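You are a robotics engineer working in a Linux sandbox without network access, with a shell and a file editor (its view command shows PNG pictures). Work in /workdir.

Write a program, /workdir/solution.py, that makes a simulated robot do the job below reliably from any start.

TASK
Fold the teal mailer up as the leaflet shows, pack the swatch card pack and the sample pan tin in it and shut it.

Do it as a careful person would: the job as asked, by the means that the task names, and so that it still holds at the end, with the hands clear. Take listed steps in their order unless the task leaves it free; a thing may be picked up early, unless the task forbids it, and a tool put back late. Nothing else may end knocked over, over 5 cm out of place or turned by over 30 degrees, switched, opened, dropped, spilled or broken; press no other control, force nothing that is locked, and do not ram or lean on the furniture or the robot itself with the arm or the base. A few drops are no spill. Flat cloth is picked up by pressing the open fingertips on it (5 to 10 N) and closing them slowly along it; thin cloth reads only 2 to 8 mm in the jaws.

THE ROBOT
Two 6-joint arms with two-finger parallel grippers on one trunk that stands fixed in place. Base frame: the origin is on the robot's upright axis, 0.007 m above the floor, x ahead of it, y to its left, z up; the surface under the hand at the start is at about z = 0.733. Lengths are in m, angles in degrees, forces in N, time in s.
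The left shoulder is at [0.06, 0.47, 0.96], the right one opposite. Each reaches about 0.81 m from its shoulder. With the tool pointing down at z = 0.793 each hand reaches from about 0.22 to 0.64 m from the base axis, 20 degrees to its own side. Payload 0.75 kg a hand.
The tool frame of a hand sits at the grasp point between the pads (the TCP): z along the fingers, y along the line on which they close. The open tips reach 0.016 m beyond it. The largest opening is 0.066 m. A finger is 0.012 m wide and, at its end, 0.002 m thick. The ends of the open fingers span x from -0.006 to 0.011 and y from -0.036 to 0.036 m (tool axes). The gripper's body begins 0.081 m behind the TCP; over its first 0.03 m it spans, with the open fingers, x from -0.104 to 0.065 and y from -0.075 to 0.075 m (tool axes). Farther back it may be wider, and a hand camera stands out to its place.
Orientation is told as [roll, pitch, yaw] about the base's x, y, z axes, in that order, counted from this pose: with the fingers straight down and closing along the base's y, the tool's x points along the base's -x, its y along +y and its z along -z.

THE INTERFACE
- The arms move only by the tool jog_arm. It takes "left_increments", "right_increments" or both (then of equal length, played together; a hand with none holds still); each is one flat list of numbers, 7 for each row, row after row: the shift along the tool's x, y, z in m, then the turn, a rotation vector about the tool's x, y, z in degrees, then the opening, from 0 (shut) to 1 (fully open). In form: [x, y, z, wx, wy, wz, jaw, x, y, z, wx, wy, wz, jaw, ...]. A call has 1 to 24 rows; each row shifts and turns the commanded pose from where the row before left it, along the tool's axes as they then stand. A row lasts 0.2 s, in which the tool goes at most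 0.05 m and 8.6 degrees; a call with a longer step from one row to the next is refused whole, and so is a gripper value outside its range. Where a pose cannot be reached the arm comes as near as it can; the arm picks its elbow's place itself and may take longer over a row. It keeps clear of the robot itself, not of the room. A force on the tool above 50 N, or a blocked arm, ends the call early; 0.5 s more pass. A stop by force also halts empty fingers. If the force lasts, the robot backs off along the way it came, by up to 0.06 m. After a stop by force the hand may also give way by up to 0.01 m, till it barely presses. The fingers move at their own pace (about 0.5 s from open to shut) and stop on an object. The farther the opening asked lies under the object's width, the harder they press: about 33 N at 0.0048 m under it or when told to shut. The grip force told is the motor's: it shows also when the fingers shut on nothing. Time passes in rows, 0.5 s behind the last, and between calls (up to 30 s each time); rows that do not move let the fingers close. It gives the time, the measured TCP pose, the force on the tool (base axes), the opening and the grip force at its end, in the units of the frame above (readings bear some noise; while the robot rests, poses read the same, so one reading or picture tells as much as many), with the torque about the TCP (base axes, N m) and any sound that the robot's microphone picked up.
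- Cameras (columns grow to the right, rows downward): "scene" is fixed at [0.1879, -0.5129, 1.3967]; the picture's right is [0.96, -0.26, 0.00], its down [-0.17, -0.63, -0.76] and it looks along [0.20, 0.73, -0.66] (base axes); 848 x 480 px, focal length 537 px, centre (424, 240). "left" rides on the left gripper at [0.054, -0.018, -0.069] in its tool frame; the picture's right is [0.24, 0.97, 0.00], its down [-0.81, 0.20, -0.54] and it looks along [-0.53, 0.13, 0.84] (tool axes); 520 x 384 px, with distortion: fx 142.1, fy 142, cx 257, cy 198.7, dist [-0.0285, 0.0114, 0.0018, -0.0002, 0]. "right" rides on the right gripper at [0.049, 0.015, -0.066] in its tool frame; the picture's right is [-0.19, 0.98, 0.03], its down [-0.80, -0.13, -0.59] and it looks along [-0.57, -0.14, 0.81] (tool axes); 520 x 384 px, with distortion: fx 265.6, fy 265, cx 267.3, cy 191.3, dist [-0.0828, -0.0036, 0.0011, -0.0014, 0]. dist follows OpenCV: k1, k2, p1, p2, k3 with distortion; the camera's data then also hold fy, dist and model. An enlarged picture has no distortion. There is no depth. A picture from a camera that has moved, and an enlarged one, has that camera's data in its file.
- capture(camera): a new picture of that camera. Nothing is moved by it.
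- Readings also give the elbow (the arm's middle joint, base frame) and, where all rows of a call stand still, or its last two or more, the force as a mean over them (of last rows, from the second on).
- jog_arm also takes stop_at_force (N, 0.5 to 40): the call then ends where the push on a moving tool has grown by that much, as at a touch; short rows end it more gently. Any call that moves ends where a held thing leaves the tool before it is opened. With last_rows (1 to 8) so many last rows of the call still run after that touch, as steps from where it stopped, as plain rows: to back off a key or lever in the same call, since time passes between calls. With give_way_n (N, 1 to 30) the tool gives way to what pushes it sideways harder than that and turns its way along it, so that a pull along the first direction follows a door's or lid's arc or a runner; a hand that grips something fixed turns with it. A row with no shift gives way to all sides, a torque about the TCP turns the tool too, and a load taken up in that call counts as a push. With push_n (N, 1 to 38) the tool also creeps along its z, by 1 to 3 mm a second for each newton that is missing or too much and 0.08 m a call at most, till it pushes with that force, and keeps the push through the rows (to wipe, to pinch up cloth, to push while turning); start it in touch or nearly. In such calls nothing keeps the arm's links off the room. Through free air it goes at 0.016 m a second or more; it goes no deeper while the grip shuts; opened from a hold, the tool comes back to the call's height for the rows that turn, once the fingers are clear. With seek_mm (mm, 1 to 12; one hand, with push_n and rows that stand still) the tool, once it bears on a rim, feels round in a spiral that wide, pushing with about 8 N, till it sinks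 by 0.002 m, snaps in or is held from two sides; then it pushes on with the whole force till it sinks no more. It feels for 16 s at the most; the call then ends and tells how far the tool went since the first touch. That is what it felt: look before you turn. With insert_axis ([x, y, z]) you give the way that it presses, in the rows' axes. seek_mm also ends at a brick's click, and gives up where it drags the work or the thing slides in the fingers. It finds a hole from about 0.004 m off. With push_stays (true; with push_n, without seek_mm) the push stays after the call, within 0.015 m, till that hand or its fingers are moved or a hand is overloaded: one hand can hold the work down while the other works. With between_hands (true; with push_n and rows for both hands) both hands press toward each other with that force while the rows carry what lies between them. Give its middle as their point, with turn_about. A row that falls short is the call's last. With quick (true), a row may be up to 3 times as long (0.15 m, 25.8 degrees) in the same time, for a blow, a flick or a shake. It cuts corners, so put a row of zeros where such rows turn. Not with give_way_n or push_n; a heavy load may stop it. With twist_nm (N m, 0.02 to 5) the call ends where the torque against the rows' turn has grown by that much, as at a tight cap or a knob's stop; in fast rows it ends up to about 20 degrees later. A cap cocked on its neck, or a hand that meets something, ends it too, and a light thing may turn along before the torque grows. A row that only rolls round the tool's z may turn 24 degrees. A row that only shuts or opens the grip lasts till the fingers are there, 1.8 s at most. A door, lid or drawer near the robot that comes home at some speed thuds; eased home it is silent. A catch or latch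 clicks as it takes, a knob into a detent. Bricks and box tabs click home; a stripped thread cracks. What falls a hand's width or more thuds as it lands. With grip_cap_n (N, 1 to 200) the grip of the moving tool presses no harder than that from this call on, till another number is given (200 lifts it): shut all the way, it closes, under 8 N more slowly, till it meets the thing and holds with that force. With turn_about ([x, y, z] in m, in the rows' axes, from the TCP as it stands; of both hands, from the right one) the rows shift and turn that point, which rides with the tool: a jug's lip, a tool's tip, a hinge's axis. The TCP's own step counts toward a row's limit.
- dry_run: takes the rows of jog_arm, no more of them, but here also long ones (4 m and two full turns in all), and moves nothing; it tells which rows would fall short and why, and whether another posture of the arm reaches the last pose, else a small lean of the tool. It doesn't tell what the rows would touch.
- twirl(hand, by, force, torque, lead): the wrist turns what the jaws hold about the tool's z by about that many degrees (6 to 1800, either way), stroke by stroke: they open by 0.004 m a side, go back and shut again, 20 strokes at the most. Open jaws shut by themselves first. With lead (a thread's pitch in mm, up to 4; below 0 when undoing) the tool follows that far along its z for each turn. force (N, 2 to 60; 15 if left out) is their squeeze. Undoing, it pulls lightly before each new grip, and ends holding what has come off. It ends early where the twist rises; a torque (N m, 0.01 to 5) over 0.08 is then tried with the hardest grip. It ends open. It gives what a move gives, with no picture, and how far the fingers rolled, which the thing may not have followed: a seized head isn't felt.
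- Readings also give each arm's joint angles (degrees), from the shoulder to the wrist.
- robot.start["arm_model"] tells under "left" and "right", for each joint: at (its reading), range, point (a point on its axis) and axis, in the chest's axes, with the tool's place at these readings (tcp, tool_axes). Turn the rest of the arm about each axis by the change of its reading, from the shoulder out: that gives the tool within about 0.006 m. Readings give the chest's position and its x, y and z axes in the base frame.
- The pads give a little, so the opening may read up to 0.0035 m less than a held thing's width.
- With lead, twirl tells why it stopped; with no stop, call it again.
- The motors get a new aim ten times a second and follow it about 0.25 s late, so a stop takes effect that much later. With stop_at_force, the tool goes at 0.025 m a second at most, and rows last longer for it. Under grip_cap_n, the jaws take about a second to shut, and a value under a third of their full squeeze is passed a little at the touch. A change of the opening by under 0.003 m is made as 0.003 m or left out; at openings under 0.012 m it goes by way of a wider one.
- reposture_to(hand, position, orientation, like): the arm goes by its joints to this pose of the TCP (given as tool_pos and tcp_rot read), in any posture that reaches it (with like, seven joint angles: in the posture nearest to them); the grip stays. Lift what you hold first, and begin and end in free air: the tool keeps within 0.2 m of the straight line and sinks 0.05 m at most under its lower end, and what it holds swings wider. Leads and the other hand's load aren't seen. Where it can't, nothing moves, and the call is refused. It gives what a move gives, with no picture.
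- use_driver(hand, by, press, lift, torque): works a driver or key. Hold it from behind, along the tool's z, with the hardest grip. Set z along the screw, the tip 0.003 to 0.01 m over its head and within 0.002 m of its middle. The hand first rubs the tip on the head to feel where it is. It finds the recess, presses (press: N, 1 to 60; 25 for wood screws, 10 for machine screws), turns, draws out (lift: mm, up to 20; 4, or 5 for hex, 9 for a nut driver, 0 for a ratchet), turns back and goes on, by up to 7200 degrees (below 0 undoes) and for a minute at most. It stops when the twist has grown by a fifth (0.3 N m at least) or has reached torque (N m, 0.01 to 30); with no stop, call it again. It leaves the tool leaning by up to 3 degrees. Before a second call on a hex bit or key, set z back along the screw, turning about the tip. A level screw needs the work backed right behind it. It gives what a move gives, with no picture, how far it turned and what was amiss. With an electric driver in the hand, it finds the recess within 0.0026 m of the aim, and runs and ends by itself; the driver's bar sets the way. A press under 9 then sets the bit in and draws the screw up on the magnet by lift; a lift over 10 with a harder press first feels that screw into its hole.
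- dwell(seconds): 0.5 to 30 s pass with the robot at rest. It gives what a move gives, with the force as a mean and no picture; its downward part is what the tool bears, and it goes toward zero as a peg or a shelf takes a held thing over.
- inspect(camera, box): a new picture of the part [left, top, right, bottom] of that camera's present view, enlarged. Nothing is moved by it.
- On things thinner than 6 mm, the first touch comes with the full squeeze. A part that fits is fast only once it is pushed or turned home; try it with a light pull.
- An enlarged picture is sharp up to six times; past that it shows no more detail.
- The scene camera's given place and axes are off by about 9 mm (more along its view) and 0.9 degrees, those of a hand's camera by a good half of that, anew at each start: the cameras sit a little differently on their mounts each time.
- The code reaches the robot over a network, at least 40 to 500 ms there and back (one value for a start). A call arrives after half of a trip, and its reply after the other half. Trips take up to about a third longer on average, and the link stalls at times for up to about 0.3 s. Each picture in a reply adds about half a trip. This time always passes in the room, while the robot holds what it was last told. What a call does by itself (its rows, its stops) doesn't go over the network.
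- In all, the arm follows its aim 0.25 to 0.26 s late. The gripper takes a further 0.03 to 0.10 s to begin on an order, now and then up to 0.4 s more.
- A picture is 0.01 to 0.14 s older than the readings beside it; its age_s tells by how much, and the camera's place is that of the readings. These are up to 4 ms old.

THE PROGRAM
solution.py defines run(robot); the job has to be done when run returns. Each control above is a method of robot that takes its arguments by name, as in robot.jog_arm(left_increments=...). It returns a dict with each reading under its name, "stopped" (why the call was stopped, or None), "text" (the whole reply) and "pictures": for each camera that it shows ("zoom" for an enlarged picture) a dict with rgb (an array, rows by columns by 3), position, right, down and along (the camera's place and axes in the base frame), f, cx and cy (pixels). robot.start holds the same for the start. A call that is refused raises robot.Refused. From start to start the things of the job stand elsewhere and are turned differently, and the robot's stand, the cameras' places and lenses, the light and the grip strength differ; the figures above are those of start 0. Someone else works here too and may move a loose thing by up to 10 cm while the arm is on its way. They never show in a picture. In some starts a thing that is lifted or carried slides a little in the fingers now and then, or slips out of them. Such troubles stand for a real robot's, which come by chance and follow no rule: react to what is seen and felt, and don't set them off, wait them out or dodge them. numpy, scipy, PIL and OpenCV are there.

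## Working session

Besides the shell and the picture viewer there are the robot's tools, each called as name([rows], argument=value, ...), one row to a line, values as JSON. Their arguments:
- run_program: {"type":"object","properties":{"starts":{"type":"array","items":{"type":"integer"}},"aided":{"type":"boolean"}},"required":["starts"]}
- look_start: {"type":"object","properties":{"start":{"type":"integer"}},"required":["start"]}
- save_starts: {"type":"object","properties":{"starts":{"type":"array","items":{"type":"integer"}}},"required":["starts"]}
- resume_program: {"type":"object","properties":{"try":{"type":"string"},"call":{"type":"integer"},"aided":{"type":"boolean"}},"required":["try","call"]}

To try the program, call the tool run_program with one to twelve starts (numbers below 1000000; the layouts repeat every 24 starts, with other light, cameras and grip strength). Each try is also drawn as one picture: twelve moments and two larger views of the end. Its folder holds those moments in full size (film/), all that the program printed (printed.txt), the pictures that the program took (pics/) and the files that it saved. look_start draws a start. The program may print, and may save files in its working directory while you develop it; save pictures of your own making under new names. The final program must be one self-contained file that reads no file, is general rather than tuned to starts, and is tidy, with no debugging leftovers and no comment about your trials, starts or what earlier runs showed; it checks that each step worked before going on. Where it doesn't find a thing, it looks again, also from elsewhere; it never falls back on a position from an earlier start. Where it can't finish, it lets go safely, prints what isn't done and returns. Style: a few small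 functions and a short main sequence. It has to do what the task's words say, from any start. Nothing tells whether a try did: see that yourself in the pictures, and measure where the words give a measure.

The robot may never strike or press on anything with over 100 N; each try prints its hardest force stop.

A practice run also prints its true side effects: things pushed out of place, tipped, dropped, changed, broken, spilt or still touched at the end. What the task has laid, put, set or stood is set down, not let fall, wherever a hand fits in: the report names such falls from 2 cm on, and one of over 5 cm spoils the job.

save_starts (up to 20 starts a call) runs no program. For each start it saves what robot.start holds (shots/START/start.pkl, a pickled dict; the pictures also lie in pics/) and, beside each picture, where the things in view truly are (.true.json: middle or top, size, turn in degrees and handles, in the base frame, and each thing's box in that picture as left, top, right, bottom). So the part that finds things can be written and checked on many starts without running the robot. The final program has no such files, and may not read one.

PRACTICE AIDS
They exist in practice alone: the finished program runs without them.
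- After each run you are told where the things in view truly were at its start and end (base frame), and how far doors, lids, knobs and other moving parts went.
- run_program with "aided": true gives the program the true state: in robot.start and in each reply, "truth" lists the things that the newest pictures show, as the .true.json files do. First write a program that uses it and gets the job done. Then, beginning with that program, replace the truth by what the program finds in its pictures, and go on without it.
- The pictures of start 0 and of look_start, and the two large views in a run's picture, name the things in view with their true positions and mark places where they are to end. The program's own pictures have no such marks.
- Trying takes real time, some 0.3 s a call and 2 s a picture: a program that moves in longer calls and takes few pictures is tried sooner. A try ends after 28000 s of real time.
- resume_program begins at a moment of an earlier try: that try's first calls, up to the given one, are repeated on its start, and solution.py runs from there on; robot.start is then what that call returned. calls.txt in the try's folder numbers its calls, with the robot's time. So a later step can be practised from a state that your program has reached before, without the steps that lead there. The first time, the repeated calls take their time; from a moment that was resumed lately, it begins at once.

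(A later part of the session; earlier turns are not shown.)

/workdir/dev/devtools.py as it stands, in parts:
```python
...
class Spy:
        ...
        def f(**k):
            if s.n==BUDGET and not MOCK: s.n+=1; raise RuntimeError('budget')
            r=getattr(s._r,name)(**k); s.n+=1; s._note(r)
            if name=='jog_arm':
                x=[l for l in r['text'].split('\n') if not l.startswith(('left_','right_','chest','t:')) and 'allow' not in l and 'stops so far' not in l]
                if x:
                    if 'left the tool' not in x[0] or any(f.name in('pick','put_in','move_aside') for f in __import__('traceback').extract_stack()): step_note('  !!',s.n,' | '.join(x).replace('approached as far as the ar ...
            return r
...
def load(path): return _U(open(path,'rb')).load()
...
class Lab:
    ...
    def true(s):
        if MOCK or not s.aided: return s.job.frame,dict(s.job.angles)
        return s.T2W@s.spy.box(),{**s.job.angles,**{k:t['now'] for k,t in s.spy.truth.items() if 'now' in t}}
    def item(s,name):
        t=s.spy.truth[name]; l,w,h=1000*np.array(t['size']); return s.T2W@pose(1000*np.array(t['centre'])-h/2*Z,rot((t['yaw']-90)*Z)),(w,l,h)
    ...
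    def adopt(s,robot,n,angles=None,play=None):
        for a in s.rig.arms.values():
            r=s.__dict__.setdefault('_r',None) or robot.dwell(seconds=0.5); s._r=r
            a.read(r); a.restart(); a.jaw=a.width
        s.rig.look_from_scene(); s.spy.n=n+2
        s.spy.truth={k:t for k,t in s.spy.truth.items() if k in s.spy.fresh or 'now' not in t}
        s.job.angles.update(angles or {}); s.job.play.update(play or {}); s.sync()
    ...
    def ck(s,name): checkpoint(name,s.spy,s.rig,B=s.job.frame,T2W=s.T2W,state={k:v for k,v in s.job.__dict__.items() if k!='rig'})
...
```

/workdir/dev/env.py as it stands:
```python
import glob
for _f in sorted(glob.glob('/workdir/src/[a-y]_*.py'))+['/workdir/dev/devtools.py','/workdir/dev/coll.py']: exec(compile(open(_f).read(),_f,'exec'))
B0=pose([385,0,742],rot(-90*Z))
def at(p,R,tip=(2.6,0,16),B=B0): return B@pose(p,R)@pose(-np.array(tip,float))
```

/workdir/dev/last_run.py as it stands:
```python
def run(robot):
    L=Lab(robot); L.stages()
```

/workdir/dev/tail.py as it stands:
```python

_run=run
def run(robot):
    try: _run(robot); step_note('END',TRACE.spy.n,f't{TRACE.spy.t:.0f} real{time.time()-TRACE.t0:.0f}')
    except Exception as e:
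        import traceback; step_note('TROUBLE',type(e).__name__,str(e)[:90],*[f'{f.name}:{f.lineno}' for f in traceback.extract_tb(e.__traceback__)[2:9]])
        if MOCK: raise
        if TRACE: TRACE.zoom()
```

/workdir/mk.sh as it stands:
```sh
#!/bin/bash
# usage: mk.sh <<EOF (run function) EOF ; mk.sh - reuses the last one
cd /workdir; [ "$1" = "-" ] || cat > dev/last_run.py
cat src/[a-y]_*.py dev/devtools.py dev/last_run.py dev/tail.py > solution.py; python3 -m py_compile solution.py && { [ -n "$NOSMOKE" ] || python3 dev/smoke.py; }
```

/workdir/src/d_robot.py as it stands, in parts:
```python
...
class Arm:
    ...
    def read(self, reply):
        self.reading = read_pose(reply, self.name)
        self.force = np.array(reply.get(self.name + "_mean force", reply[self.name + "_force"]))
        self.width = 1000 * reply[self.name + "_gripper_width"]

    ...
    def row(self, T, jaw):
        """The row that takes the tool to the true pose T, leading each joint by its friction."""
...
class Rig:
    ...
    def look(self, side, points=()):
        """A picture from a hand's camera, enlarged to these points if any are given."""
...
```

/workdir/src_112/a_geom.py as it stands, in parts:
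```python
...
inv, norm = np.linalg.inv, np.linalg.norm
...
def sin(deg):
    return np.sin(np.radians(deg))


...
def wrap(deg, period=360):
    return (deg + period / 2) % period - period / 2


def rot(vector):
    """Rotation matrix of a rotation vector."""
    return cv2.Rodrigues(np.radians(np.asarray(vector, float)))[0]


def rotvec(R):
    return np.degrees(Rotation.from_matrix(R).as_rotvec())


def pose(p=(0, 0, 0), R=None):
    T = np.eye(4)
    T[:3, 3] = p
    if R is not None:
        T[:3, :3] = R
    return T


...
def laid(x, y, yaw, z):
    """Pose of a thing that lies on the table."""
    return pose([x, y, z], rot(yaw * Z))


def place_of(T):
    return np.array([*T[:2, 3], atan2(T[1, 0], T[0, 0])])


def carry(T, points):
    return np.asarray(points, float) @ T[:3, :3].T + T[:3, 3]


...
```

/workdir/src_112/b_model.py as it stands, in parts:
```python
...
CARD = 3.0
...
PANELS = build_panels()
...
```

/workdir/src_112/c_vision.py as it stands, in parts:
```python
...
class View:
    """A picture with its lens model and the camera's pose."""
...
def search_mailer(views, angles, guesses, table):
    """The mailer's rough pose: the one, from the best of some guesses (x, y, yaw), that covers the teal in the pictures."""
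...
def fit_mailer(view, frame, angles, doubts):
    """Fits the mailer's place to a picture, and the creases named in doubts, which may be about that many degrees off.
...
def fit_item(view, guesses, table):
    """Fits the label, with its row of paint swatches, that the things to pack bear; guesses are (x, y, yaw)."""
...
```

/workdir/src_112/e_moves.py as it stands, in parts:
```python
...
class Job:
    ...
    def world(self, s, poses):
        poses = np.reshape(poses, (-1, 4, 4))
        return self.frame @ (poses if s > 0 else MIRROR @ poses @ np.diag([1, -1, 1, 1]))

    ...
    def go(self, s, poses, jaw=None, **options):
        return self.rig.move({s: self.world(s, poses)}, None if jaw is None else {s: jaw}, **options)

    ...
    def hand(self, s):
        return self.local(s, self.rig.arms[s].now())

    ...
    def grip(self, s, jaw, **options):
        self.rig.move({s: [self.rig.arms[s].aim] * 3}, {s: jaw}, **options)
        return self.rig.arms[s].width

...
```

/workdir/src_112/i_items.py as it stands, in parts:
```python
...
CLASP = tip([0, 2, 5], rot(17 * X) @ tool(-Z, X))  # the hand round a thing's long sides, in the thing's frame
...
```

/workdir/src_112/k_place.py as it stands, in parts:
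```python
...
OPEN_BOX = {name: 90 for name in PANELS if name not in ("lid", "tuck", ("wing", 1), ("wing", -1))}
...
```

View /tmp/at.png

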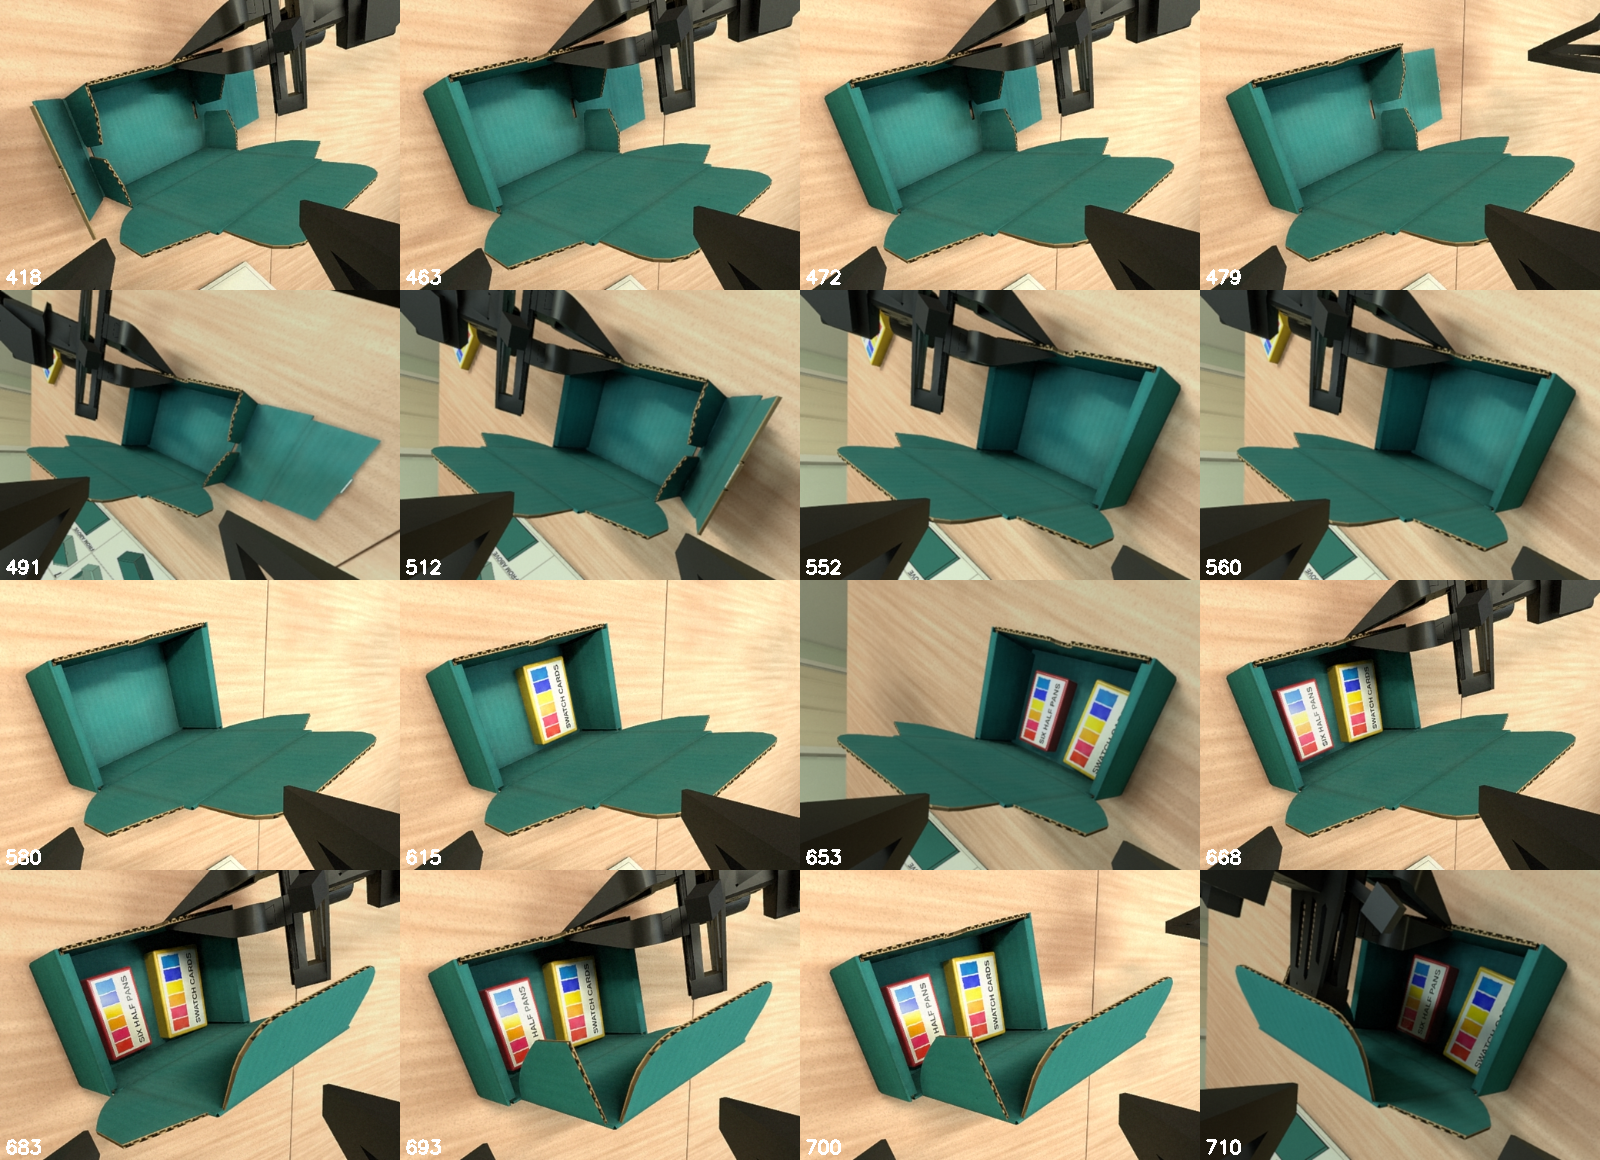

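```bash
cd /workdir && sed -n 581,654p runs/113_start121219/calls.txt | awk '{printf "%s:%s%s ",$1,$2,($4=="jog_arm"?"":$4)}'; echo; grep -n "class View" -A42 src/c_vision.py | cut -c1-170; grep -n "^Item\|def fit_item\|def find_items" -A32 src/c_vision.py | cut -d- -f2- | cut -c1-170 | head -90; cat dev/ends2.py
```

```text
581:1766.0 582:1770.1 583:1771.4 584:1771.6capture 585:1774.2 586:1776.3 587:1777.6 588:1779.5 589:1781.0 590:1786.5 591:1792.0 592:1795.7 593:1798.0 594:1799.1 595:1800.9 596:1804.6 597:1806.1 598:1808.9 599:1811.9 600:1817.4 601:1821.1 602:1822.4 603:1822.6capture 604:1825.2 605:1825.5capture 606:1825.8capture 607:1828.0 608:1828.2capture 609:1828.5capture 610:1830.7 611:1830.9capture 612:1831.2capture 613:1833.4 614:1841.8 615:1842.0inspect 616:1846.5 617:1852.1 618:1857.6 619:1861.3 620:1862.6 621:1864.3 622:1864.5capture 623:1867.2 624:1869.7 625:1871.0 626:1872.9 627:1874.4 628:1880.0 629:1882.5 630:1884.8 631:1886.1 632:1887.8 633:1891.5 634:1893.0 635:1895.9 636:1898.8 637:1900.1 638:1905.6 639:1909.1 640:1909.3capture 641:1912.0 642:1912.1capture 643:1912.4capture 644:1914.6 645:1914.8capture 646:1915.1capture 647:1917.4 648:1917.5capture 649:1917.9capture 650:1920.2 651:1928.8 652:1931.5 653:1931.7inspect 654:1938.0 
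3:class View:
4-    """A picture with its lens model and the camera's pose."""
5-
6-    def __init__(self, picture):
7-        self.lens = picture
8-        u, _, v = np.linalg.svd(np.c_[picture["right"], picture["down"], picture["along"]])
9-        self.told = self.pose = pose(1000 * np.array(picture["position"]), u @ v)
10-        self.rgb = cv2.GaussianBlur(picture["rgb"].astype(np.float32), (0, 0), 0.8)
11-        red, cyan = self.rgb[..., 0], self.rgb[..., 1:].mean(2)
12-        self.teal = (cyan - red) / (cyan + 15) > 0.2
13-        self.dark = (self.rgb.max(2) < 70) & ~self.teal
14-        bright = self.rgb.max(2)
15-        drab = np.uint8((2 * bright - self.rgb.min(2) < 0.6 * np.percentile(bright[::4, ::4], 90)) & ~self.teal)
16-        self.robot = cv2.dilate(cv2.erode(drab, np.ones((7, 7))), np.ones((11, 11))) > 0
17-        self.card = np.where(self.robot, 0, np.where(self.teal, 1, -1)).astype(np.float32)  # yes, no or hidden
18-        self.size, centre = np.array(self.teal.shape[::-1]), [picture["cx"], picture["cy"]]
19-        self.field = 1.2 * norm(np.maximum(centre, self.size - centre)) / picture["f"]
20-
21-    def pixels(self, local):
22-        """Pixels of points in the camera's frame, and which of them are in the picture."""
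23-        nearest = norm(local[:, :2], axis=1) / self.field + 1  # of what is in view
24-        xy = local[:, :2] / np.maximum(local[:, 2], nearest)[:, None]
25-        seen = local[:, 2] > nearest
26-        if "dist" in self.lens:
27-            k1, k2, p1, p2, _ = self.lens["dist"]
28-            x, y = xy.T
29-            r2 = x * x + y * y
30-            seen &= r2 < 4
31-            gain = 1 + k1 * r2 + k2 * r2 ** 2
32-            xy = np.c_[x * gain + 2 * p1 * x * y + p2 * (r2 + 2 * x * x),
33-                       y * gain + 2 * p2 * x * y + p1 * (r2 + 2 * y * y)]
34-        uv = xy * [self.lens["f"], self.lens.get("fy", self.lens["f"])] + [self.lens["cx"] - 0.5, self.lens["cy"] - 0.5]
35-        return uv, seen & (uv > 3).all(1) & (uv < self.size - 4).all(1)
36-
37-    def project(self, points):
38-        return self.pixels(carry(inv(self.pose), points))
39-
40-    def sample(self, image, uv, seen):
41-        """The image's values at these pixels, and zero where they aren't seen."""
42-        u, v = np.where(seen[:, None], uv + 0.5, 0).astype(int).T
43-        return (image[v, u].T * seen).T
44-
45-    def evidence(self):
221:Item = namedtuple("Item", "match pose length")


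224:def fit_item(view, guesses, table):
    """Fits the label, with its row of paint swatches, that the things to pack bear; guesses are (x, y, yaw)."""
    def match(v):
        colours = view.sample(view.rgb, *view.project(carry(laid(*v[:3], table), LABEL * v[3])))
        hues = [c / (c.max(1, keepdims=True) + 15) for c in (colours, LABEL_COLOURS)]
        seen, known = (unit((hue - hue.mean(0)).ravel()) for hue in hues)
        return seen @ known - ((v[3] - 74) / 70) ** 2

    v = climb(match, max((np.r_[guess, 74] for guess in guesses), key=match), range(4), (6, 3, 1.5, 0.7))
    return Item(match(v), laid(*v[:3], table), v[3])


236:def find_items(views, table):
    """The two things to pack, as far as they are seen."""
    grid, found, items = plane_grid(np.arange(150, 800, 3), np.arange(-700, 700, 3), table + 18), [], []
    for view in views:
        red, green, blue = view.sample(view.rgb, *view.project(grid.reshape(-1, 3))).T.reshape(3, *grid.shape[:2])
        blueness = cv2.blur(blue - np.maximum(red, green), (3, 3))
        peaks = (blueness == cv2.dilate(blueness, np.ones((21, 21)))) & (blueness > 12)
        for spot in grid[peaks][np.argsort(-blueness[peaks])[:6]]:
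            found.append(fit_item(view, [(*(spot - rot(yaw * Z) @ [9, -16, 0])[:2], yaw) for yaw in range(0, 360, 15)], table))
    for item in sorted(found, key=lambda item: -item.match):
        if item.match > 0.65 and all(norm((item.pose - other.pose)[:2, 3]) > 35 for other in items):
            items.append(item)
    return items[:2]


CELL = 8
TABLE_GRID = plane_grid(np.arange(0, 900, CELL), np.arange(-760, 760, CELL), 0)


def cells(points):
    return tuple(np.clip((points[..., :2] - TABLE_GRID[0, 0, :2]) / CELL + 0.5, 0, np.array(TABLE_GRID.shape[:2]) - 1).astype(int).T)


def distance_to(marked):
    """How far each cell of the table's grid is from the marked cells, or from a list of points."""
    grid = np.ones(TABLE_GRID.shape[:2], np.uint8)
    grid[marked if marked.dtype == bool else cells(marked)] = 0
    return CELL * cv2.distanceTransform(grid, cv2.DIST_L2, 5)


def beyond_sides(steps):
    """The cells that lie, to the left or right, outside a long straight line of these cells."""
    ahead, beyond = TABLE_GRID[..., 0] - 500, np.zeros_like(steps)
import cv2,glob,sys,numpy as np
ims=[]
for d in sorted(glob.glob(f'runs/{sys.argv[1]}_start*'),key=lambda d:int(d.split('start')[1])):
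    z=sorted(glob.glob(d+'/pics/*_zoom.png'),key=lambda p:int(p.split('/')[-1].split('_')[0]))
    im=np.hstack([cv2.resize(cv2.imread(z[k]),(190,170)) for k in(-3,-1)]); cv2.putText(im,d.split('start')[1],(5,163),0,.6,(255,255,255),2); ims.append(im)
ims+=[0*ims[0]]*(-len(ims)%4)
cv2.imwrite('/tmp/ends.png',np.vstack([np.hstack(ims[i:i+4]) for i in range(0,len(ims),4)]))
```

```bash
cd /workdir && head -30 dev/t_final.py | cut -c1-230; grep -n "^def fit_mailer\|^def search_mailer\|^def track_mailer" -A24 src/c_vision.py | cut -d- -f2- | cut -c1-160 | head -75; grep -n "^LABEL" -A3 src/*.py | cut -c1-200; grep -n "wing" src/b_model.py | cut -c1-220
```

```text
exec(open('/workdir/dev/env.py').read())
import sys
def recs(p):
    f=open(p,'rb')
    while True:
        try: yield pickle.load(f)
        except EOFError: return
out=[]
for d in sys.argv[1:]:
    ns=[int(l.split()[0]) for l in open(d+'/steps.txt') if re.search(r' run [RL]',l)]
    out+=[(d,r) for r in recs(d+'/looks.pkl') if r['n'] in ns]
pickle.dump(out,open('dev/final.pkl','wb'))
ims=[cv2.resize(r['views'][0][0]['rgb'],(400,300)) for d,r in out if d.endswith(('1_start7','2_start9','2_start2','2_start6'))]
cv2.imwrite('dev/o.png',np.vstack([np.hstack(ims[:2]),np.hstack(ims[2:])])[...,::-1])
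153:def search_mailer(views, angles, guesses, table):
    """The mailer's rough pose: the one, from the best of some guesses (x, y, yaw), that covers the teal in the pictures."""
    def score(v):
        return sum(coverage(view, carry(inv(view.pose) @ laid(*v, table), corners)) / view.lens["f"] ** 2 for view in views)

    corners = fold(stack(np.eye(4), angles), CORNER_PANELS, CORNERS)
    best = sorted(guesses, key=score)[-15:]
    return laid(*max((climb(score, np.array(v, float), range(3), (16, 8, 4, 2, 1)) for v in best), key=score), table)


163:def track_mailer(views, frame, angles):
    """The pose, near a given one, at which the mailer is teal within its edges and not around them."""
    def score(v):
        return sum(view.sample(view.card, *view.project(carry(laid(*v, frame[2, 3]), points))) for view in views) @ signs

    within, around = (np.vstack([cloud(np.eye(4), angles, sign * inset) for inset in (3, 7, 12)]) for sign in (1, -1))
    around = around[(around[:, 2] < 5) & ~on_blank(around)]
    points, signs = np.vstack([within, around]), np.r_[np.ones(len(within)), -np.ones(len(around))]
    best = sorted(place_of(frame) + list(product((-18, 0, 18), (-18, 0, 18), (-10, 0, 10))), key=score)[-6:]
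    return laid(*max((climb(score, v, range(3), (8, 4, 2, 1, 0.5)) for v in best), key=score), frame[2, 3])


175:def fit_mailer(view, frame, angles, doubts):
    """Fits the mailer's place to a picture, and the creases named in doubts, which may be about that many degrees off.

    Gives the frame, the angles and the share of its edges that were found."""
    spread = np.r_[40, 40, 1, 0.6, 0.6, 15, list(doubts.values())]
    start = inv(view.pose) @ frame
    pixel = norm(start[:3, 3]) / view.lens["f"]

    def bent(v):
        return {**angles, **{name: angles[name] + d for name, d in zip(doubts, v[6:])}}

    def poses(v):
        return stack(start @ nudge(v), bent(v))

    def by_shape(v):
        return coverage(view, fold(poses(v), CORNER_PANELS, CORNERS)) * pixel ** 2 / 30 - 2 * ((v / spread) ** 2).sum()

    def by_edges(v):
        _, shifts, missed = match_edges(view, poses(v), 4)
        return (1 - (shifts / 4) ** 2).sum() - missed / 2 + by_shape(v)

    def refine(v, reaches):
        for reach in reaches:
            (panels, points, uv, across), _, _ = match_edges(view, poses(v), reach)

src/c_vision.py:218:LABEL = plane_grid(np.linspace(-0.27, 0.27, 28), np.linspace(-0.45, 0.45, 46), 0.24).reshape(-1, 3)  # in a thing's lengths
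src/c_vision.py-219-PAINTS = np.array([(240, 240, 235), (70, 150, 215), (85, 85, 220), (243, 230, 95), (243, 185, 95), (235, 90, 120), (238, 85, 70)])
src/c_vision.py:220:LABEL_COLOURS = PAINTS[np.where(abs(LABEL[:, 0] - 0.12) < 0.12, np.floor(LABEL[:, 1] / 0.146 + 4).astype(int) % 7, 0)]
src/c_vision.py-221-Item = namedtuple("Item", "match pose length")
src/c_vision.py-222-
src/c_vision.py-223-
12:    wing = [(72, 113), (80, 114), (90, 118.5), (100, 127), (110, 138.5), (120.5, 153.5), (120.5, 185.5), (72, 202.7)]
25:                ("wing", "lid", 72, wing),
```

```bash
cd /workdir && cat > dev/t_packed.py <<'E'
exec(open('/workdir/dev/env.py').read())
import sys,json
def views_of(d):
    calls=[(int(l.split()[0]),l.split()[3]) for l in open(d+'/calls.txt') if l.split()[3] in('capture','inspect')]
    pics=sorted(glob.glob(d+'/pics/*.png'),key=lambda p:int(p.split('/')[-1].split('_')[0]))[-len(calls):]
    return [(n,k,p) for (n,k),p in zip(calls,pics)]
def load_view(p):
    j=json.load(open(p[:-4]+'.json')); j['rgb']=cv2.imread(p)[...,::-1]; return View(j)
TRUE={120009:(379,-3,-86,740,381,26,-177,387,-38,4),120602:(387,-3,-88,732,393,30,1,391,-39,2),121219:(382,-19,-90,738,389,25,175,388,-49,180),121809:(379,7,-87,740,381,39,-178,389,-26,3),122407:(373,-3,-88,744,376,29,179,383,-36,-178),123000:(380,12,-85,734,381,42,5,395,-29,-174),124813:(383,-10,-88,750,387,21,2,388,-45,2),125417:(382,-1,-87,738,385,31,3,385,-34,3),126006:(378,-14,-88,740,386,21,180,386,-50,-179)}
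def measure(v,z):
    A={**{k:0. for k in PANELS},**{k:89.5 for k in OPEN_BOX}}
    F=search_mailer([v],A,product(range(340,430,20),range(-50,51,20),(-100,-90,-80)),z)
    F,A,share=fit_mailer(v,F,A,{'lid':10,'front':1.5,'back':1.5,'tuck':4})
    its=[fit_item(v,[place_of(F@laid(e*x,y,yaw,0)) for x in(24,32,40,48) for y in(-5,3,11) for yaw in(0,180)],F[2,3]+CARD) for e in(-1,1)]
    return F,share,its
if __name__=='__main__':
  for st,t in TRUE.items():
    d=f'runs/113_start{st}'; V=views_of(d); last=max(i for i,v in enumerate(V) if v[1]=='capture'); zi=[i for i,v in enumerate(V) if v[1]=='inspect']
    B=laid(*t[:4]); f=lambda P:'(%.0f %.0f %.0f)'%(*P[:2],wrap(P[2],180))
    print(st,'TRUE',*[f(place_of(inv(B)@laid(x,y,yaw-90,0))) for x,y,yaw in(t[4:7],t[7:])])
    for i in [max(k for k in zi if k<last)]+[k for k in zi if k>last][:2]:
        F,share,its=measure(load_view(V[i][2]),t[3]-1.5)
        print('   ',V[i][0],'%.2f'%share,*['%s m%.2f l%.0f'%(f(place_of(inv(F)@it.pose)),it.match,it.length) for it in its])
E
python dev/t_packed.py
```

```text
120009 TRUE (-29 4 -1) (35 6 0)
    671 0.87 (-27 4 -0) m0.92 l69 (48 10 8) m0.35 l63
    714 0.37 (-27 7 -0) m0.91 l73 (47 9 -1) m0.92 l71
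    725 0.90 (-27 4 0) m0.92 l69 (34 7 1) m0.89 l64
120602 TRUE (-33 7 -1) (36 3 0)
    601 0.87 (-33 6 -1) m0.92 l75 (47 10 11) m0.27 l60
    645 0.86 (-31 8 0) m0.91 l76 (42 4 -1) m0.91 l68
    656 0.89 (-33 7 -1) m0.91 l76 (36 3 0) m0.91 l66
121219 TRUE (-44 7 -5) (30 6 0)
    615 0.87 (-29 1 1) m0.92 l78 (43 -14 -5) m0.24 l72
    653 0.39 (-43 10 -3) m0.78 l82 (43 10 2) m0.92 l76
    668 0.87 (-41 5 -4) m0.89 l78 (29 5 1) m0.87 l70
121809 TRUE (-32 4 -1) (33 8 0)
    734 0.89 (-53 5 3) m0.44 l73 (33 8 0) m0.88 l65
    772 0.42 (-30 6 -1) m0.91 l75 (46 12 -1) m0.92 l72
    786 0.86 (-29 3 -1) m0.91 l68 (33 9 0) m0.88 l65
122407 TRUE (-32 4 -3) (33 9 0)
    634 0.51 (-25 -1 -1) m0.92 l71 (47 16 10) m0.32 l56
    671 0.87 (-32 2 -2) m0.92 l74 (35 6 0) m0.91 l66
    682 0.61 (-25 0 -2) m0.90 l71 (32 5 1) m0.87 l63
123000 TRUE (-30 4 0) (42 11 1)
    649 0.84 (-54 -0 4) m0.43 l72 (34 4 2) m0.92 l72
    691 0.53 (-27 4 1) m0.90 l72 (50 12 4) m0.91 l78
    702 0.86 (-26 1 2) m0.92 l68 (39 9 3) m0.91 l72
124813 TRUE (-31 5 0) (35 4 0)
    702 0.60 (-36 4 0) m0.91 l74 (68 10 -1) m0.45 l72
    744 0.54 (-24 3 2) m0.92 l74 (47 5 1) m0.90 l69
    757 0.59 (-36 3 1) m0.90 l74 (32 4 -1) m0.87 l66
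125417 TRUE (-32 5 0) (33 1 0)
    642 0.91 (-33 4 -1) m0.89 l76 (47 19 9) m0.36 l59
    683 0.46 (-25 5 1) m0.90 l78 (50 4 1) m0.91 l70
    694 0.82 (-33 2 -1) m0.91 l76 (32 1 -1) m0.87 l65
126006 TRUE (-35 9 -2) (36 7 -1)
    625 0.86 (-29 4 2) m0.92 l72 (46 17 9) m0.34 l59
    666 0.53 (-39 4 -1) m0.92 l70 (26 2 0) m0.91 l68
    678 0.86 (-30 5 1) m0.92 l72 (34 4 1) m0.89 l70
```

```bash
cd /workdir && sed -n 1,40p dev/devtools.py | cut -c1-220; sed -n 94,140p dev/devtools.py | cut -c1-260; NOSMOKE=1 ./mk.sh <<'E'
def run(robot):
    L=Lab(robot); L.ck('cal')
E
```

```text
import pickle, os, time, json
np.set_printoptions(precision=1,suppress=True,linewidth=200)
SHORT={'front wall':'front','back wall':'back','lid':'lid','tuck flap':'tuck'}
for _n,_s in(('right',1),('left',-1)):
    for _a,_b in(('front ear','front ear'),('back ear','back ear'),('lid wing','wing'),('outer wall','outer'),('wall top','top'),('inner wall','inner')): SHORT[_n+' '+_a]=(_b,_s)
def nm(k): return k if isinstance(k,str) else ('R' if k[1]>0 else 'L')+{'front ear':'fe','back ear':'be'}.get(k[0],k[0][:3])
class Spy:
    def __init__(s,robot):
        s._r=robot; s.start=robot.start; s.Refused=robot.Refused; s.truth={}; s.n=0; s.t=0; s.fresh=set(); s._note(robot.start)
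    def _note(s,r):
        s.t=r.get('t',s.t)
        if r.get('truth'):
            s.fresh=set()
            for t in r['truth']:
                k=t['name'].replace('teal mailer ',''); k=SHORT.get(k,k); s.truth[k]=t; s.fresh.add(k)
    def __getattr__(s,name):
        def f(**k):
            if s.n==BUDGET and not MOCK: s.n+=1; raise RuntimeError('budget')
            r=getattr(s._r,name)(**k); s.n+=1; s._note(r)
            if name=='jog_arm':
                x=[l for l in r['text'].split('\n') if not l.startswith(('left_','right_','chest','t:')) and 'allow' not in l and 'stops so far' not in l]
                if x:
                    if 'left the tool' not in x[0] or any(f.name in('pick','put_in','move_aside') for f in __import__('traceback').extract_stack()): step_note('  !!',s.n,' | '.join(x).replace('approached as far as the ar
            return r
        return f
    def angles(s): return ' '.join(f"{nm(k)}={t['now']:.0f}{'' if k in s.fresh else '?'}" for k,t in sorted(s.truth.items(),key=lambda a:nm(a[0])) if 'now' in t and abs(t['now'])>.5)
    def changes(s):
        old=s.__dict__.setdefault('shown',{}); out=[]
        for k,t in sorted(s.truth.items(),key=lambda a:nm(a[0])):
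            if 'now' in t and abs(t['now']-old.get(k,0))>1.2: old[k]=t['now']; out.append(f"{nm(k)}={t['now']:.0f}")
        return ' '.join(out)
    def box(s):
        t=s.truth['teal mailer']; return pose(1000*np.array(t['centre'])-1.5*Z,rot(t['yaw']*Z))
class _P(pickle.Pickler):
    def persistent_id(s,o): return o.__name__ if isinstance(o,type) and globals().get(o.__name__) is o and o.__module__==__name__ else None
class _U(pickle.Unpickler):
    def persistent_load(s,n): return globals()[n]
def dump(o,path):
    with open(path,'wb') as f: _P(f).dump(o)
def load(path): return _U(open(path,'rb')).load()
def _traced(rig,paths,**o):
    L=TRACE
    if L: before=L.true(); hands={h:(a.aim,a.jaw) for h,a in rig.arms.items()}
    ok=None
    try: _play(rig,paths,**o)
    except Trouble as e: ok=e
    if L:
        pickle.dump((f'{L.spy.n} {who()}',paths,hands,before,L.true()),open('moves.pkl','ab'))
        B=L.job.frame; D=inv(B)@L.true()[0]; i=lambda v:' '.join(f'{x:.0f}' for x in v); out=f'{L.spy.n}'
        w=who().split(':')[0]
        if w!=L.__dict__.get('last'): out+=' ['+w+']'; L.last=w
        for h in paths:
            a=rig.arms[h]; f=lambda T:carry(inv(B)@T,TIP[h])
            out+=f" {'RL'[h<0]}({i(f(a.aim))}) e({i(f(a.now())-f(a.aim))}) F({i(a.force@B[:3,:3])}) w{a.width:.0f}"
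        if L.aided: out+=f" box({i(D[:3,3])} y{rotvec(D[:3,:3])[2]:.0f} t{L.spy.truth['teal mailer']['tilt']}) "+L.spy.changes()
        if L.aided and ITEMS: out+=''.join(f' {n[1]}[{i(place_of(inv(B)@L.item(n)[0]))} z{(inv(B)@L.item(n)[0])[2,3]:.0f} t{L.spy.truth[n]["tilt"]}]' for n in('swatch card pack','sample pan tin') if n in L.spy.fresh)
        print(re.sub(r'-0([ )])',r'0\1',out),*re.findall(r'heard: \w+',rig.reply['text']),file=open('log.txt','a'))
    if ok: raise ok
_fit=fit_mailer; FITS=[]
def fit_mailer(view,frame,angles,doubts):
    if MOCK: return frame,angles,1
    r=_fit(view,frame,angles,doubts)
    if TRACE: FITS.append((*r,frame,dict(angles),doubts))
    return r
_loc=Job.locate
def _locate(job,view,*a,**k):
    L=TRACE; FITS.clear(); ok=_loc(job,view,*a,**k)
    if FITS:
        F,A,q,frame,angles,doubts=max(FITS,key=lambda r:r[2])
        B,T=L.true(); D=place_of(inv(B)@F)
        pickle.dump(dict(n=L.spy.n,views=[(view.lens,view.pose,view.side)],prior=(frame,dict(angles)),loose=doubts,true=(B,T),hands={h:(a.now(),a.width) for h,a in L.rig.arms.items()}),open('looks.pkl','ab'))
        old=L.__dict__.setdefault('told',{}); out=[]
        for k in A:
            if abs(T[k]-old.get(k,0))>2.5 or abs(A[k]-T[k])>4 and k in doubts: out.append(f'{nm(k)}={T[k]:.0f}'+f'({A[k]-T[k]:+.0f})'*int(abs(A[k]-T[k])>2.5)); old[k]=T[k]
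        step_note(L.spy.n,who(2).split(':')[0],'RL'[view.side<0],'q'+'/'.join(f'{100*r[2]:.0f}' for r in FITS),*(['d',D.round().astype(int)] if abs(D).max()>1.5 else []),*out)
    return ok
Job.locate=_locate
_ov=Rig.overview
def _overview(rig,table,sides,offset):
    V=_ov(rig,table,sides,offset); L=TRACE
    if L and not MOCK:
        pickle.dump(dict(n=L.spy.n,views=[(v.lens,v.pose,v.side) for v in V],frame=L.job.frame,angles=dict(L.job.angles),true=L.true(),items=[L.item(n) for n in('swatch card pack','sample pan tin') if n in L.spy.truth]),open('over.pkl','ab'))
    return V
Rig.overview=_overview
_lr=Job.look_round
def _look_round(job,*a,**k):
    V=_lr(job,*a,**k); L=TRACE; i=lambda T:place_of(T).round().astype(int)
```

save_starts(starts=[121219])

```text
shots/121219: start.pkl, pics/000_scene.true.json, pics/000_right.true.json, pics/000_left.true.json
```

run_program(starts=[121219], aided=true)

```text
start 121219: the program ran to its end; ended at 100 s after 37 calls; force stops 0; side effects: none; picture: runs/115_start121219/film.png
truly, at the start (base frame, m): teal mailer middle [0.337, -0.177, 0.738], turned -93.0 degrees; swatch card pack middle [0.353, -0.456, 0.745], turned -44.0 degrees; teal mailer inside top [0.341, -0.177, 0.739], turned -93.0 degrees; sample pan tin middle [0.499, 0.104, 0.746], turned -135.0 degrees; teal mailer right inner wall middle [0.329, -0.353, 0.738], turned to -0.0 degrees (shut 90.0, open 0.0); teal mailer right wall top middle [0.331, -0.322, 0.738], turned to -0.0 degrees (shut 90.0, open 0.0); teal mailer right outer wall middle [0.332, -0.289, 0.738], turned to -0.0 degrees (shut 90.0, open 0.0); teal mailer left inner wall middle [0.345, -0.001, 0.738], turned to -0.0 degrees (shut 90.0, open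 0.0); teal mailer left wall top middle [0.343, -0.032, 0.738], turned to -0.0 degrees (shut 90.0, open 0.0); teal mailer right front ear middle [0.253, -0.276, 0.738], turned to -0.0 degrees (shut 90.0, open 0.0); teal mailer left front ear middle [0.262, -0.071, 0.738], turned to -0.0 degrees (shut 90.0, open 0.0); teal mailer left outer wall middle [0.342, -0.065, 0.738], turned to -0.0 degrees (shut 90.0, open 0.0); teal mailer right back ear middle [0.412, -0.283, 0.738], turned to 0.0 degrees (shut 90.0, open 0.0); teal mailer left back ear middle [0.42, -0.078, 0.738], turned to 0.0 degrees (shut 90.0, open 0.0); teal mailer front wall middle [0.257, -0.174, 0.738], turned to 0.0 degrees (shut 90.0, open 0.0); teal mailer right lid wing middle [0.493, -0.277, 0.738], turned to 0.0 degrees (shut 90.0, open 0.0)
truly, at the end (base frame, m): teal mailer middle [0.337, -0.177, 0.738], turned -93.0 degrees; swatch card pack middle [0.353, -0.456, 0.745], turned -44.0 degrees; teal mailer inside top [0.341, -0.177, 0.739], turned -93.0 degrees; sample pan tin middle [0.499, 0.104, 0.746], turned -135.0 degrees; teal mailer right inner wall middle [0.329, -0.353, 0.738], turned to -0.0 degrees (shut 90.0, open 0.0); teal mailer right wall top middle [0.331, -0.322, 0.738], turned to -0.0 degrees (shut 90.0, open 0.0); teal mailer right outer wall middle [0.332, -0.289, 0.738], turned to -0.0 degrees (shut 90.0, open 0.0); teal mailer right front ear middle [0.253, -0.276, 0.738], turned to -0.0 degrees (shut 90.0, open 0.0); teal mailer right back ear middle [0.412, -0.283, 0.738], turned to 0.0 degrees (shut 90.0, open 0.0); teal mailer right lid wing middle [0.493, -0.277, 0.738], turned to 0.0 degrees (shut 90.0, open 0.0); teal mailer front wall middle [0.257,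 -0.174, 0.738], turned to 0.0 degrees (shut 90.0, open 0.0); teal mailer back wall middle [0.418, -0.181, 0.738], turned to -0.0 degrees (shut 90.0, open 0.0); teal mailer lid middle [0.496, -0.184, 0.738], turned to -0.0 degrees (shut 90.0, open 0.0); teal mailer left front ear middle [0.262, -0.071, 0.738], turned to -0.0 degrees (shut 90.0, open 0.0); teal mailer left outer wall middle [0.342, -0.065, 0.738], turned to -0.0 degrees (shut 90.0, open 0.0); teal mailer tuck flap middle [0.571, -0.187, 0.738], turned to -0.0 degrees (shut 90.0, open 0.0)
truly, parts that move: teal mailer right inner wall turns from 90 (shut) to 0 (open) degrees: -0 at the start, -0 to -0 on the way, -0 at the end; teal mailer right wall top turns from 90 (shut) to 0 (open) degrees: -0 at the start, -0 to -0 on the way, -0 at the end; teal mailer right outer wall turns from 90 (shut) to 0 (open) degrees: -0 at the start, -0 to -0 on the way, -0 at the end; teal mailer left inner wall turns from 90 (shut) to 0 (open) degrees: -0 at the start, -0 to -0 on the way, -0 at the end; teal mailer left wall top turns from 90 (shut) to 0 (open) degrees: -0 at the start, -0 to -0 on the way, -0 at the end; teal mailer right front ear turns from 90 (shut) to 0 (open) degrees: -0 at the start, -0 to -0 on the way, -0 at the end; teal mailer left front ear turns from 90 (shut) to 0 (open) degrees: -0 at the start, -0 to -0 on the way, -0 at the end; teal mailer left outer wall turns from 90 (shut) to 0 (open) degrees: -0 at the start, -0 to -0 on the way, -0 at the end
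```

```bash
cd /workdir; cat > dev/pre632.py <<'E'
BOX={k:89. for k in PANELS if k not in('base','lid','tuck',('wing',1),('wing',-1))}
def begin(robot):
    global ITEMS
    ITEMS=True
    L=Lab(robot,'115_start121219/cal'); L.adopt(robot,632,BOX,dict(front=1.5,back=1.5)); job=L.job; s=-1; a=L.rig.arms[s]
    H=job.hand(s); a.aim=job.world(s,pose([0,-12,12])@H)[0]
    for _ in range(2): a.row(job.world(s,H)[0],0)
    B=job.frame
    print('hand',H[:3,3],rotvec(H[:3,:3]@(rot(12*Y)@CLASP[:3,:3]).T),'w',a.width,'fresh',[k for k in L.spy.fresh if isinstance(k,str)])
    return L,job,s,H
def show(L,tag):
    B=L.true()[0]
    print(tag,*[f"{n[:6]} {place_of(inv(B)@L.item(n)[0])} z{(inv(B)@L.item(n)[0])[2,3]:.0f} t{L.spy.truth[n]['tilt']}{'' if n in L.spy.fresh else '?'}" for n in('swatch card pack','sample pan tin')],'box',place_of(inv(L.job.frame)@B))
E
(cat dev/pre632.py; cat <<'E') | NOSMOKE=1 ./mk.sh
def run(robot):
    L,job,s,H=begin(robot)
    L.rig.look(s); show(L,'hover'); print([L.item(n)[1] for n in('swatch card pack','sample pan tin')])
    up=np.array([12,0,64]); T=pose(-up)@H; half=L.rig.arms[s].width/2+.5
    print('nominal',(pose([-(57-half),3,CARD+half*sin(12)],rot(12*Y))@CLASP)[:3,3],'is',T[:3,3])
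    job.go(s,[pose(-Z)@T]*2); show(L,'down'); L.rig.look(s)
    job.grip(s,L.rig.arms[s].width+10); show(L,'open'); L.rig.look(s)
    job.go(s,pose(1.25*up-8*Y)@T,step=8,grip_cap_n=200); show(L,'up'); L.rig.look(s)
E
```

```text
(no output)
```

resume_program(try="113_start121219", call=632, aided=true)

```text
start 121219: the program ran to its end; ended at 1897 s after 9 calls; force stops 0; side effects: none; picture: runs/116_start121219/film.png
truly, at the start (base frame, m): teal mailer middle [0.337, -0.177, 0.738], turned -93.0 degrees; swatch card pack middle [0.353, -0.456, 0.745], turned -44.0 degrees; teal mailer inside top [0.341, -0.177, 0.739], turned -93.0 degrees; sample pan tin middle [0.499, 0.104, 0.746], turned -135.0 degrees; teal mailer right inner wall middle [0.329, -0.353, 0.738], turned to -0.0 degrees (shut 90.0, open 0.0); teal mailer right wall top middle [0.331, -0.322, 0.738], turned to -0.0 degrees (shut 90.0, open 0.0); teal mailer right outer wall middle [0.332, -0.289, 0.738], turned to -0.0 degrees (shut 90.0, open 0.0); teal mailer left inner wall middle [0.345, -0.001, 0.738], turned to -0.0 degrees (shut 90.0, open 0.0); teal mailer left wall top middle [0.343, -0.032, 0.738], turned to -0.0 degrees (shut 90.0, open 0.0); teal mailer right front ear middle [0.253, -0.276, 0.738], turned to -0.0 degrees (shut 90.0, open 0.0); teal mailer left front ear middle [0.262, -0.071, 0.738], turned to -0.0 degrees (shut 90.0, open 0.0); teal mailer left outer wall middle [0.342, -0.065, 0.738], turned to -0.0 degrees (shut 90.0, open 0.0); teal mailer right back ear middle [0.412, -0.283, 0.738], turned to 0.0 degrees (shut 90.0, open 0.0); teal mailer left back ear middle [0.42, -0.078, 0.738], turned to 0.0 degrees (shut 90.0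, open 0.0); teal mailer front wall middle [0.257, -0.174, 0.738], turned to 0.0 degrees (shut 90.0, open 0.0); teal mailer right lid wing middle [0.493, -0.277, 0.738], turned to 0.0 degrees (shut 90.0, open 0.0)
truly, at the end (base frame, m): teal mailer middle [0.388, -0.016, 0.738], turned -90.0 degrees; swatch card pack middle [0.392, 0.024, 0.748], turned 176.0 degrees; teal mailer inside top [0.392, -0.017, 0.739], turned -90.0 degrees; sample pan tin middle [0.391, -0.046, 0.749], turned 179.0 degrees; teal mailer lid middle [0.44, -0.017, 0.846], turned to -0.1 degrees (shut 90.0, open 0.0); teal mailer right wall top middle [0.387, -0.097, 0.795], turned to 93.9 degrees (shut 90.0, open 0.0); teal mailer front wall middle [0.336, -0.016, 0.766], turned to 89.1 degrees (shut 90.0, open 0.0); teal mailer back wall middle [0.44, -0.017, 0.767], turned to 89.4 degrees (shut 90.0, open 0.0); teal mailer right inner wall middle [0.387, -0.093, 0.767], turned to 85.4 degrees (shut 90.0, open 0.0); teal mailer tuck flap middle [0.441, -0.017, 0.921], turned to -0.0 degrees (shut 90.0, open 0.0); teal mailer right lid wing middle [0.439, -0.11, 0.846], turned to 0.8 degrees (shut 90.0, open 0.0); teal mailer right outer wall middle [0.387, -0.1, 0.767], turned to 89.5 degrees (shut 90.0, open 0.0); teal mailer left wall top middle [0.388, 0.064, 0.795], turned to 94.0 degrees (shut 90.0, open 0.0); teal mailer right back ear middle [0.416, -0.097, 0.765], turned to 89.4 degrees (shut 90.0, open 0.0); teal mailer left inner wall middle [0.388, 0.06, 0.767], turned to 85.3 degrees (shut 90.0, open 0.0); teal mailer left lid wing middle [0.441, 0.076, 0.846], turned to 0.0 degrees (shut 90.0, open 0.0)
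truly, parts that move: teal mailer right inner wall turns from 90 (shut) to 0 (open) degrees: -0 at the start, -0.1 to 110.4 on the way, 85.4 at the end; teal mailer right wall top turns from 90 (shut) to 0 (open) degrees: -0 at the start, -0 to 95.2 on the way, 93.9 at the end; teal mailer right outer wall turns from 90 (shut) to 0 (open) degrees: -0 at the start, -0.1 to 90.5 on the way, 89.5 at the end; teal mailer left inner wall turns from 90 (shut) to 0 (open) degrees: -0 at the start, -0.1 to 110.1 on the way, 85.3 at the end; teal mailer left wall top turns from 90 (shut) to 0 (open) degrees: -0 at the start, -0 to 99.2 on the way, 94 at the end; teal mailer right front ear turns from 90 (shut) to 0 (open) degrees: -0 at the start, -23.4 to 150.4 on the way, 89.4 at the end; teal mailer left front ear turns from 90 (shut) to 0 (open) degrees: -0 at the start, -22.1 to 147.5 on the way, 89.4 at the end; teal mailer left outer wall turns from 90 (shut) to 0 (open) degrees: -0 at the start, -0.1 to 90.5 on the way, 89.5 at the end
hand [-17.7  -1.6  90.8] [-0.   0.   1.2] w 44.3 fresh ['back', 'front', 'lid', 'teal mailer', 'inside', 'sample pan tin', 'swatch card pack', 'tuck']
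hover swatch [-31.   2. 179.] z3 t0 sample [ 19.   3. 179.] z72 t12 box [-0.  0. -0.]
[(np.float64(54.0), np.float64(80.0), np.float64(17.0)), (np.float64(45.0), np.float64(71.0), np.float64(19.0))]
nominal [-30.3  -2.2  26.8] is [-29.7  -1.6  26.8]
down swatch [-31.   2. 179.] z3 t0 sample [ 30.   3. 179.] z8 t12 box [-0.  0. -0.]
open swatch [-40.   4. 176.] z3 t0 sample [ 30.   3. 179.] z3 t0 box [-0.  0. -0.]
up swatch [-40.   4. 176.] z3 t0 sample [ 30.   3. 179.] z3 t0 box [-0.  0. -0.]
```

```bash
cd /workdir; cat runs/116_start121219/log.txt | cut -c1-200; (cat dev/pre632.py; cat <<'E') | NOSMOKE=1 ./mk.sh
def run(robot):
    L,job,s,H=begin(robot)
    L.rig.look(s); a=L.rig.arms[s]
    up=np.array([12,0,64]); T=pose(-up)@H; w=a.width
    job.go(s,[pose(-Z)@T]*2); show(L,'down')
    for d in (3.5,7,10.5,14):
        job.grip(s,w+d); show(L,'open %.1f w%.1f'%(d,a.width))
        if d<4: L.rig.look(s,carry(job.frame,[[-30,-30,0],[70,30,20]]))
    job.go(s,pose(1.25*up-8*Y)@T,step=8,grip_cap_n=200); show(L,'up')
E
```

```text
636 [run] L(33 6 12) e(-1 0 0) F(-10 -6 2) w44 box(0 0 -1 y0 t0) Lbe=89 Lfe=89 Linn=85 Lout=90 Ltop=94 Rbe=89 Rfe=89 Rinn=85 Rout=90 Rtop=94 back=89 front=89 w[-31 2 179 z2 t0] a[30 3 179 z7 t12]
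638 L(33 6 12) e(0 1 2) F(-10 -5 2) w54 box(0 0 0 y0 t0)  w[-40 4 176 z3 t0] a[30 3 179 z3 t0]
640 L(18 -2 93) e(0 1 0) F(10 5 -3) w54 box(0 0 0 y0 t0)  w[-40 4 176 z3 t0] a[30 3 179 z3 t0]
# END 641 t1896 real11
```

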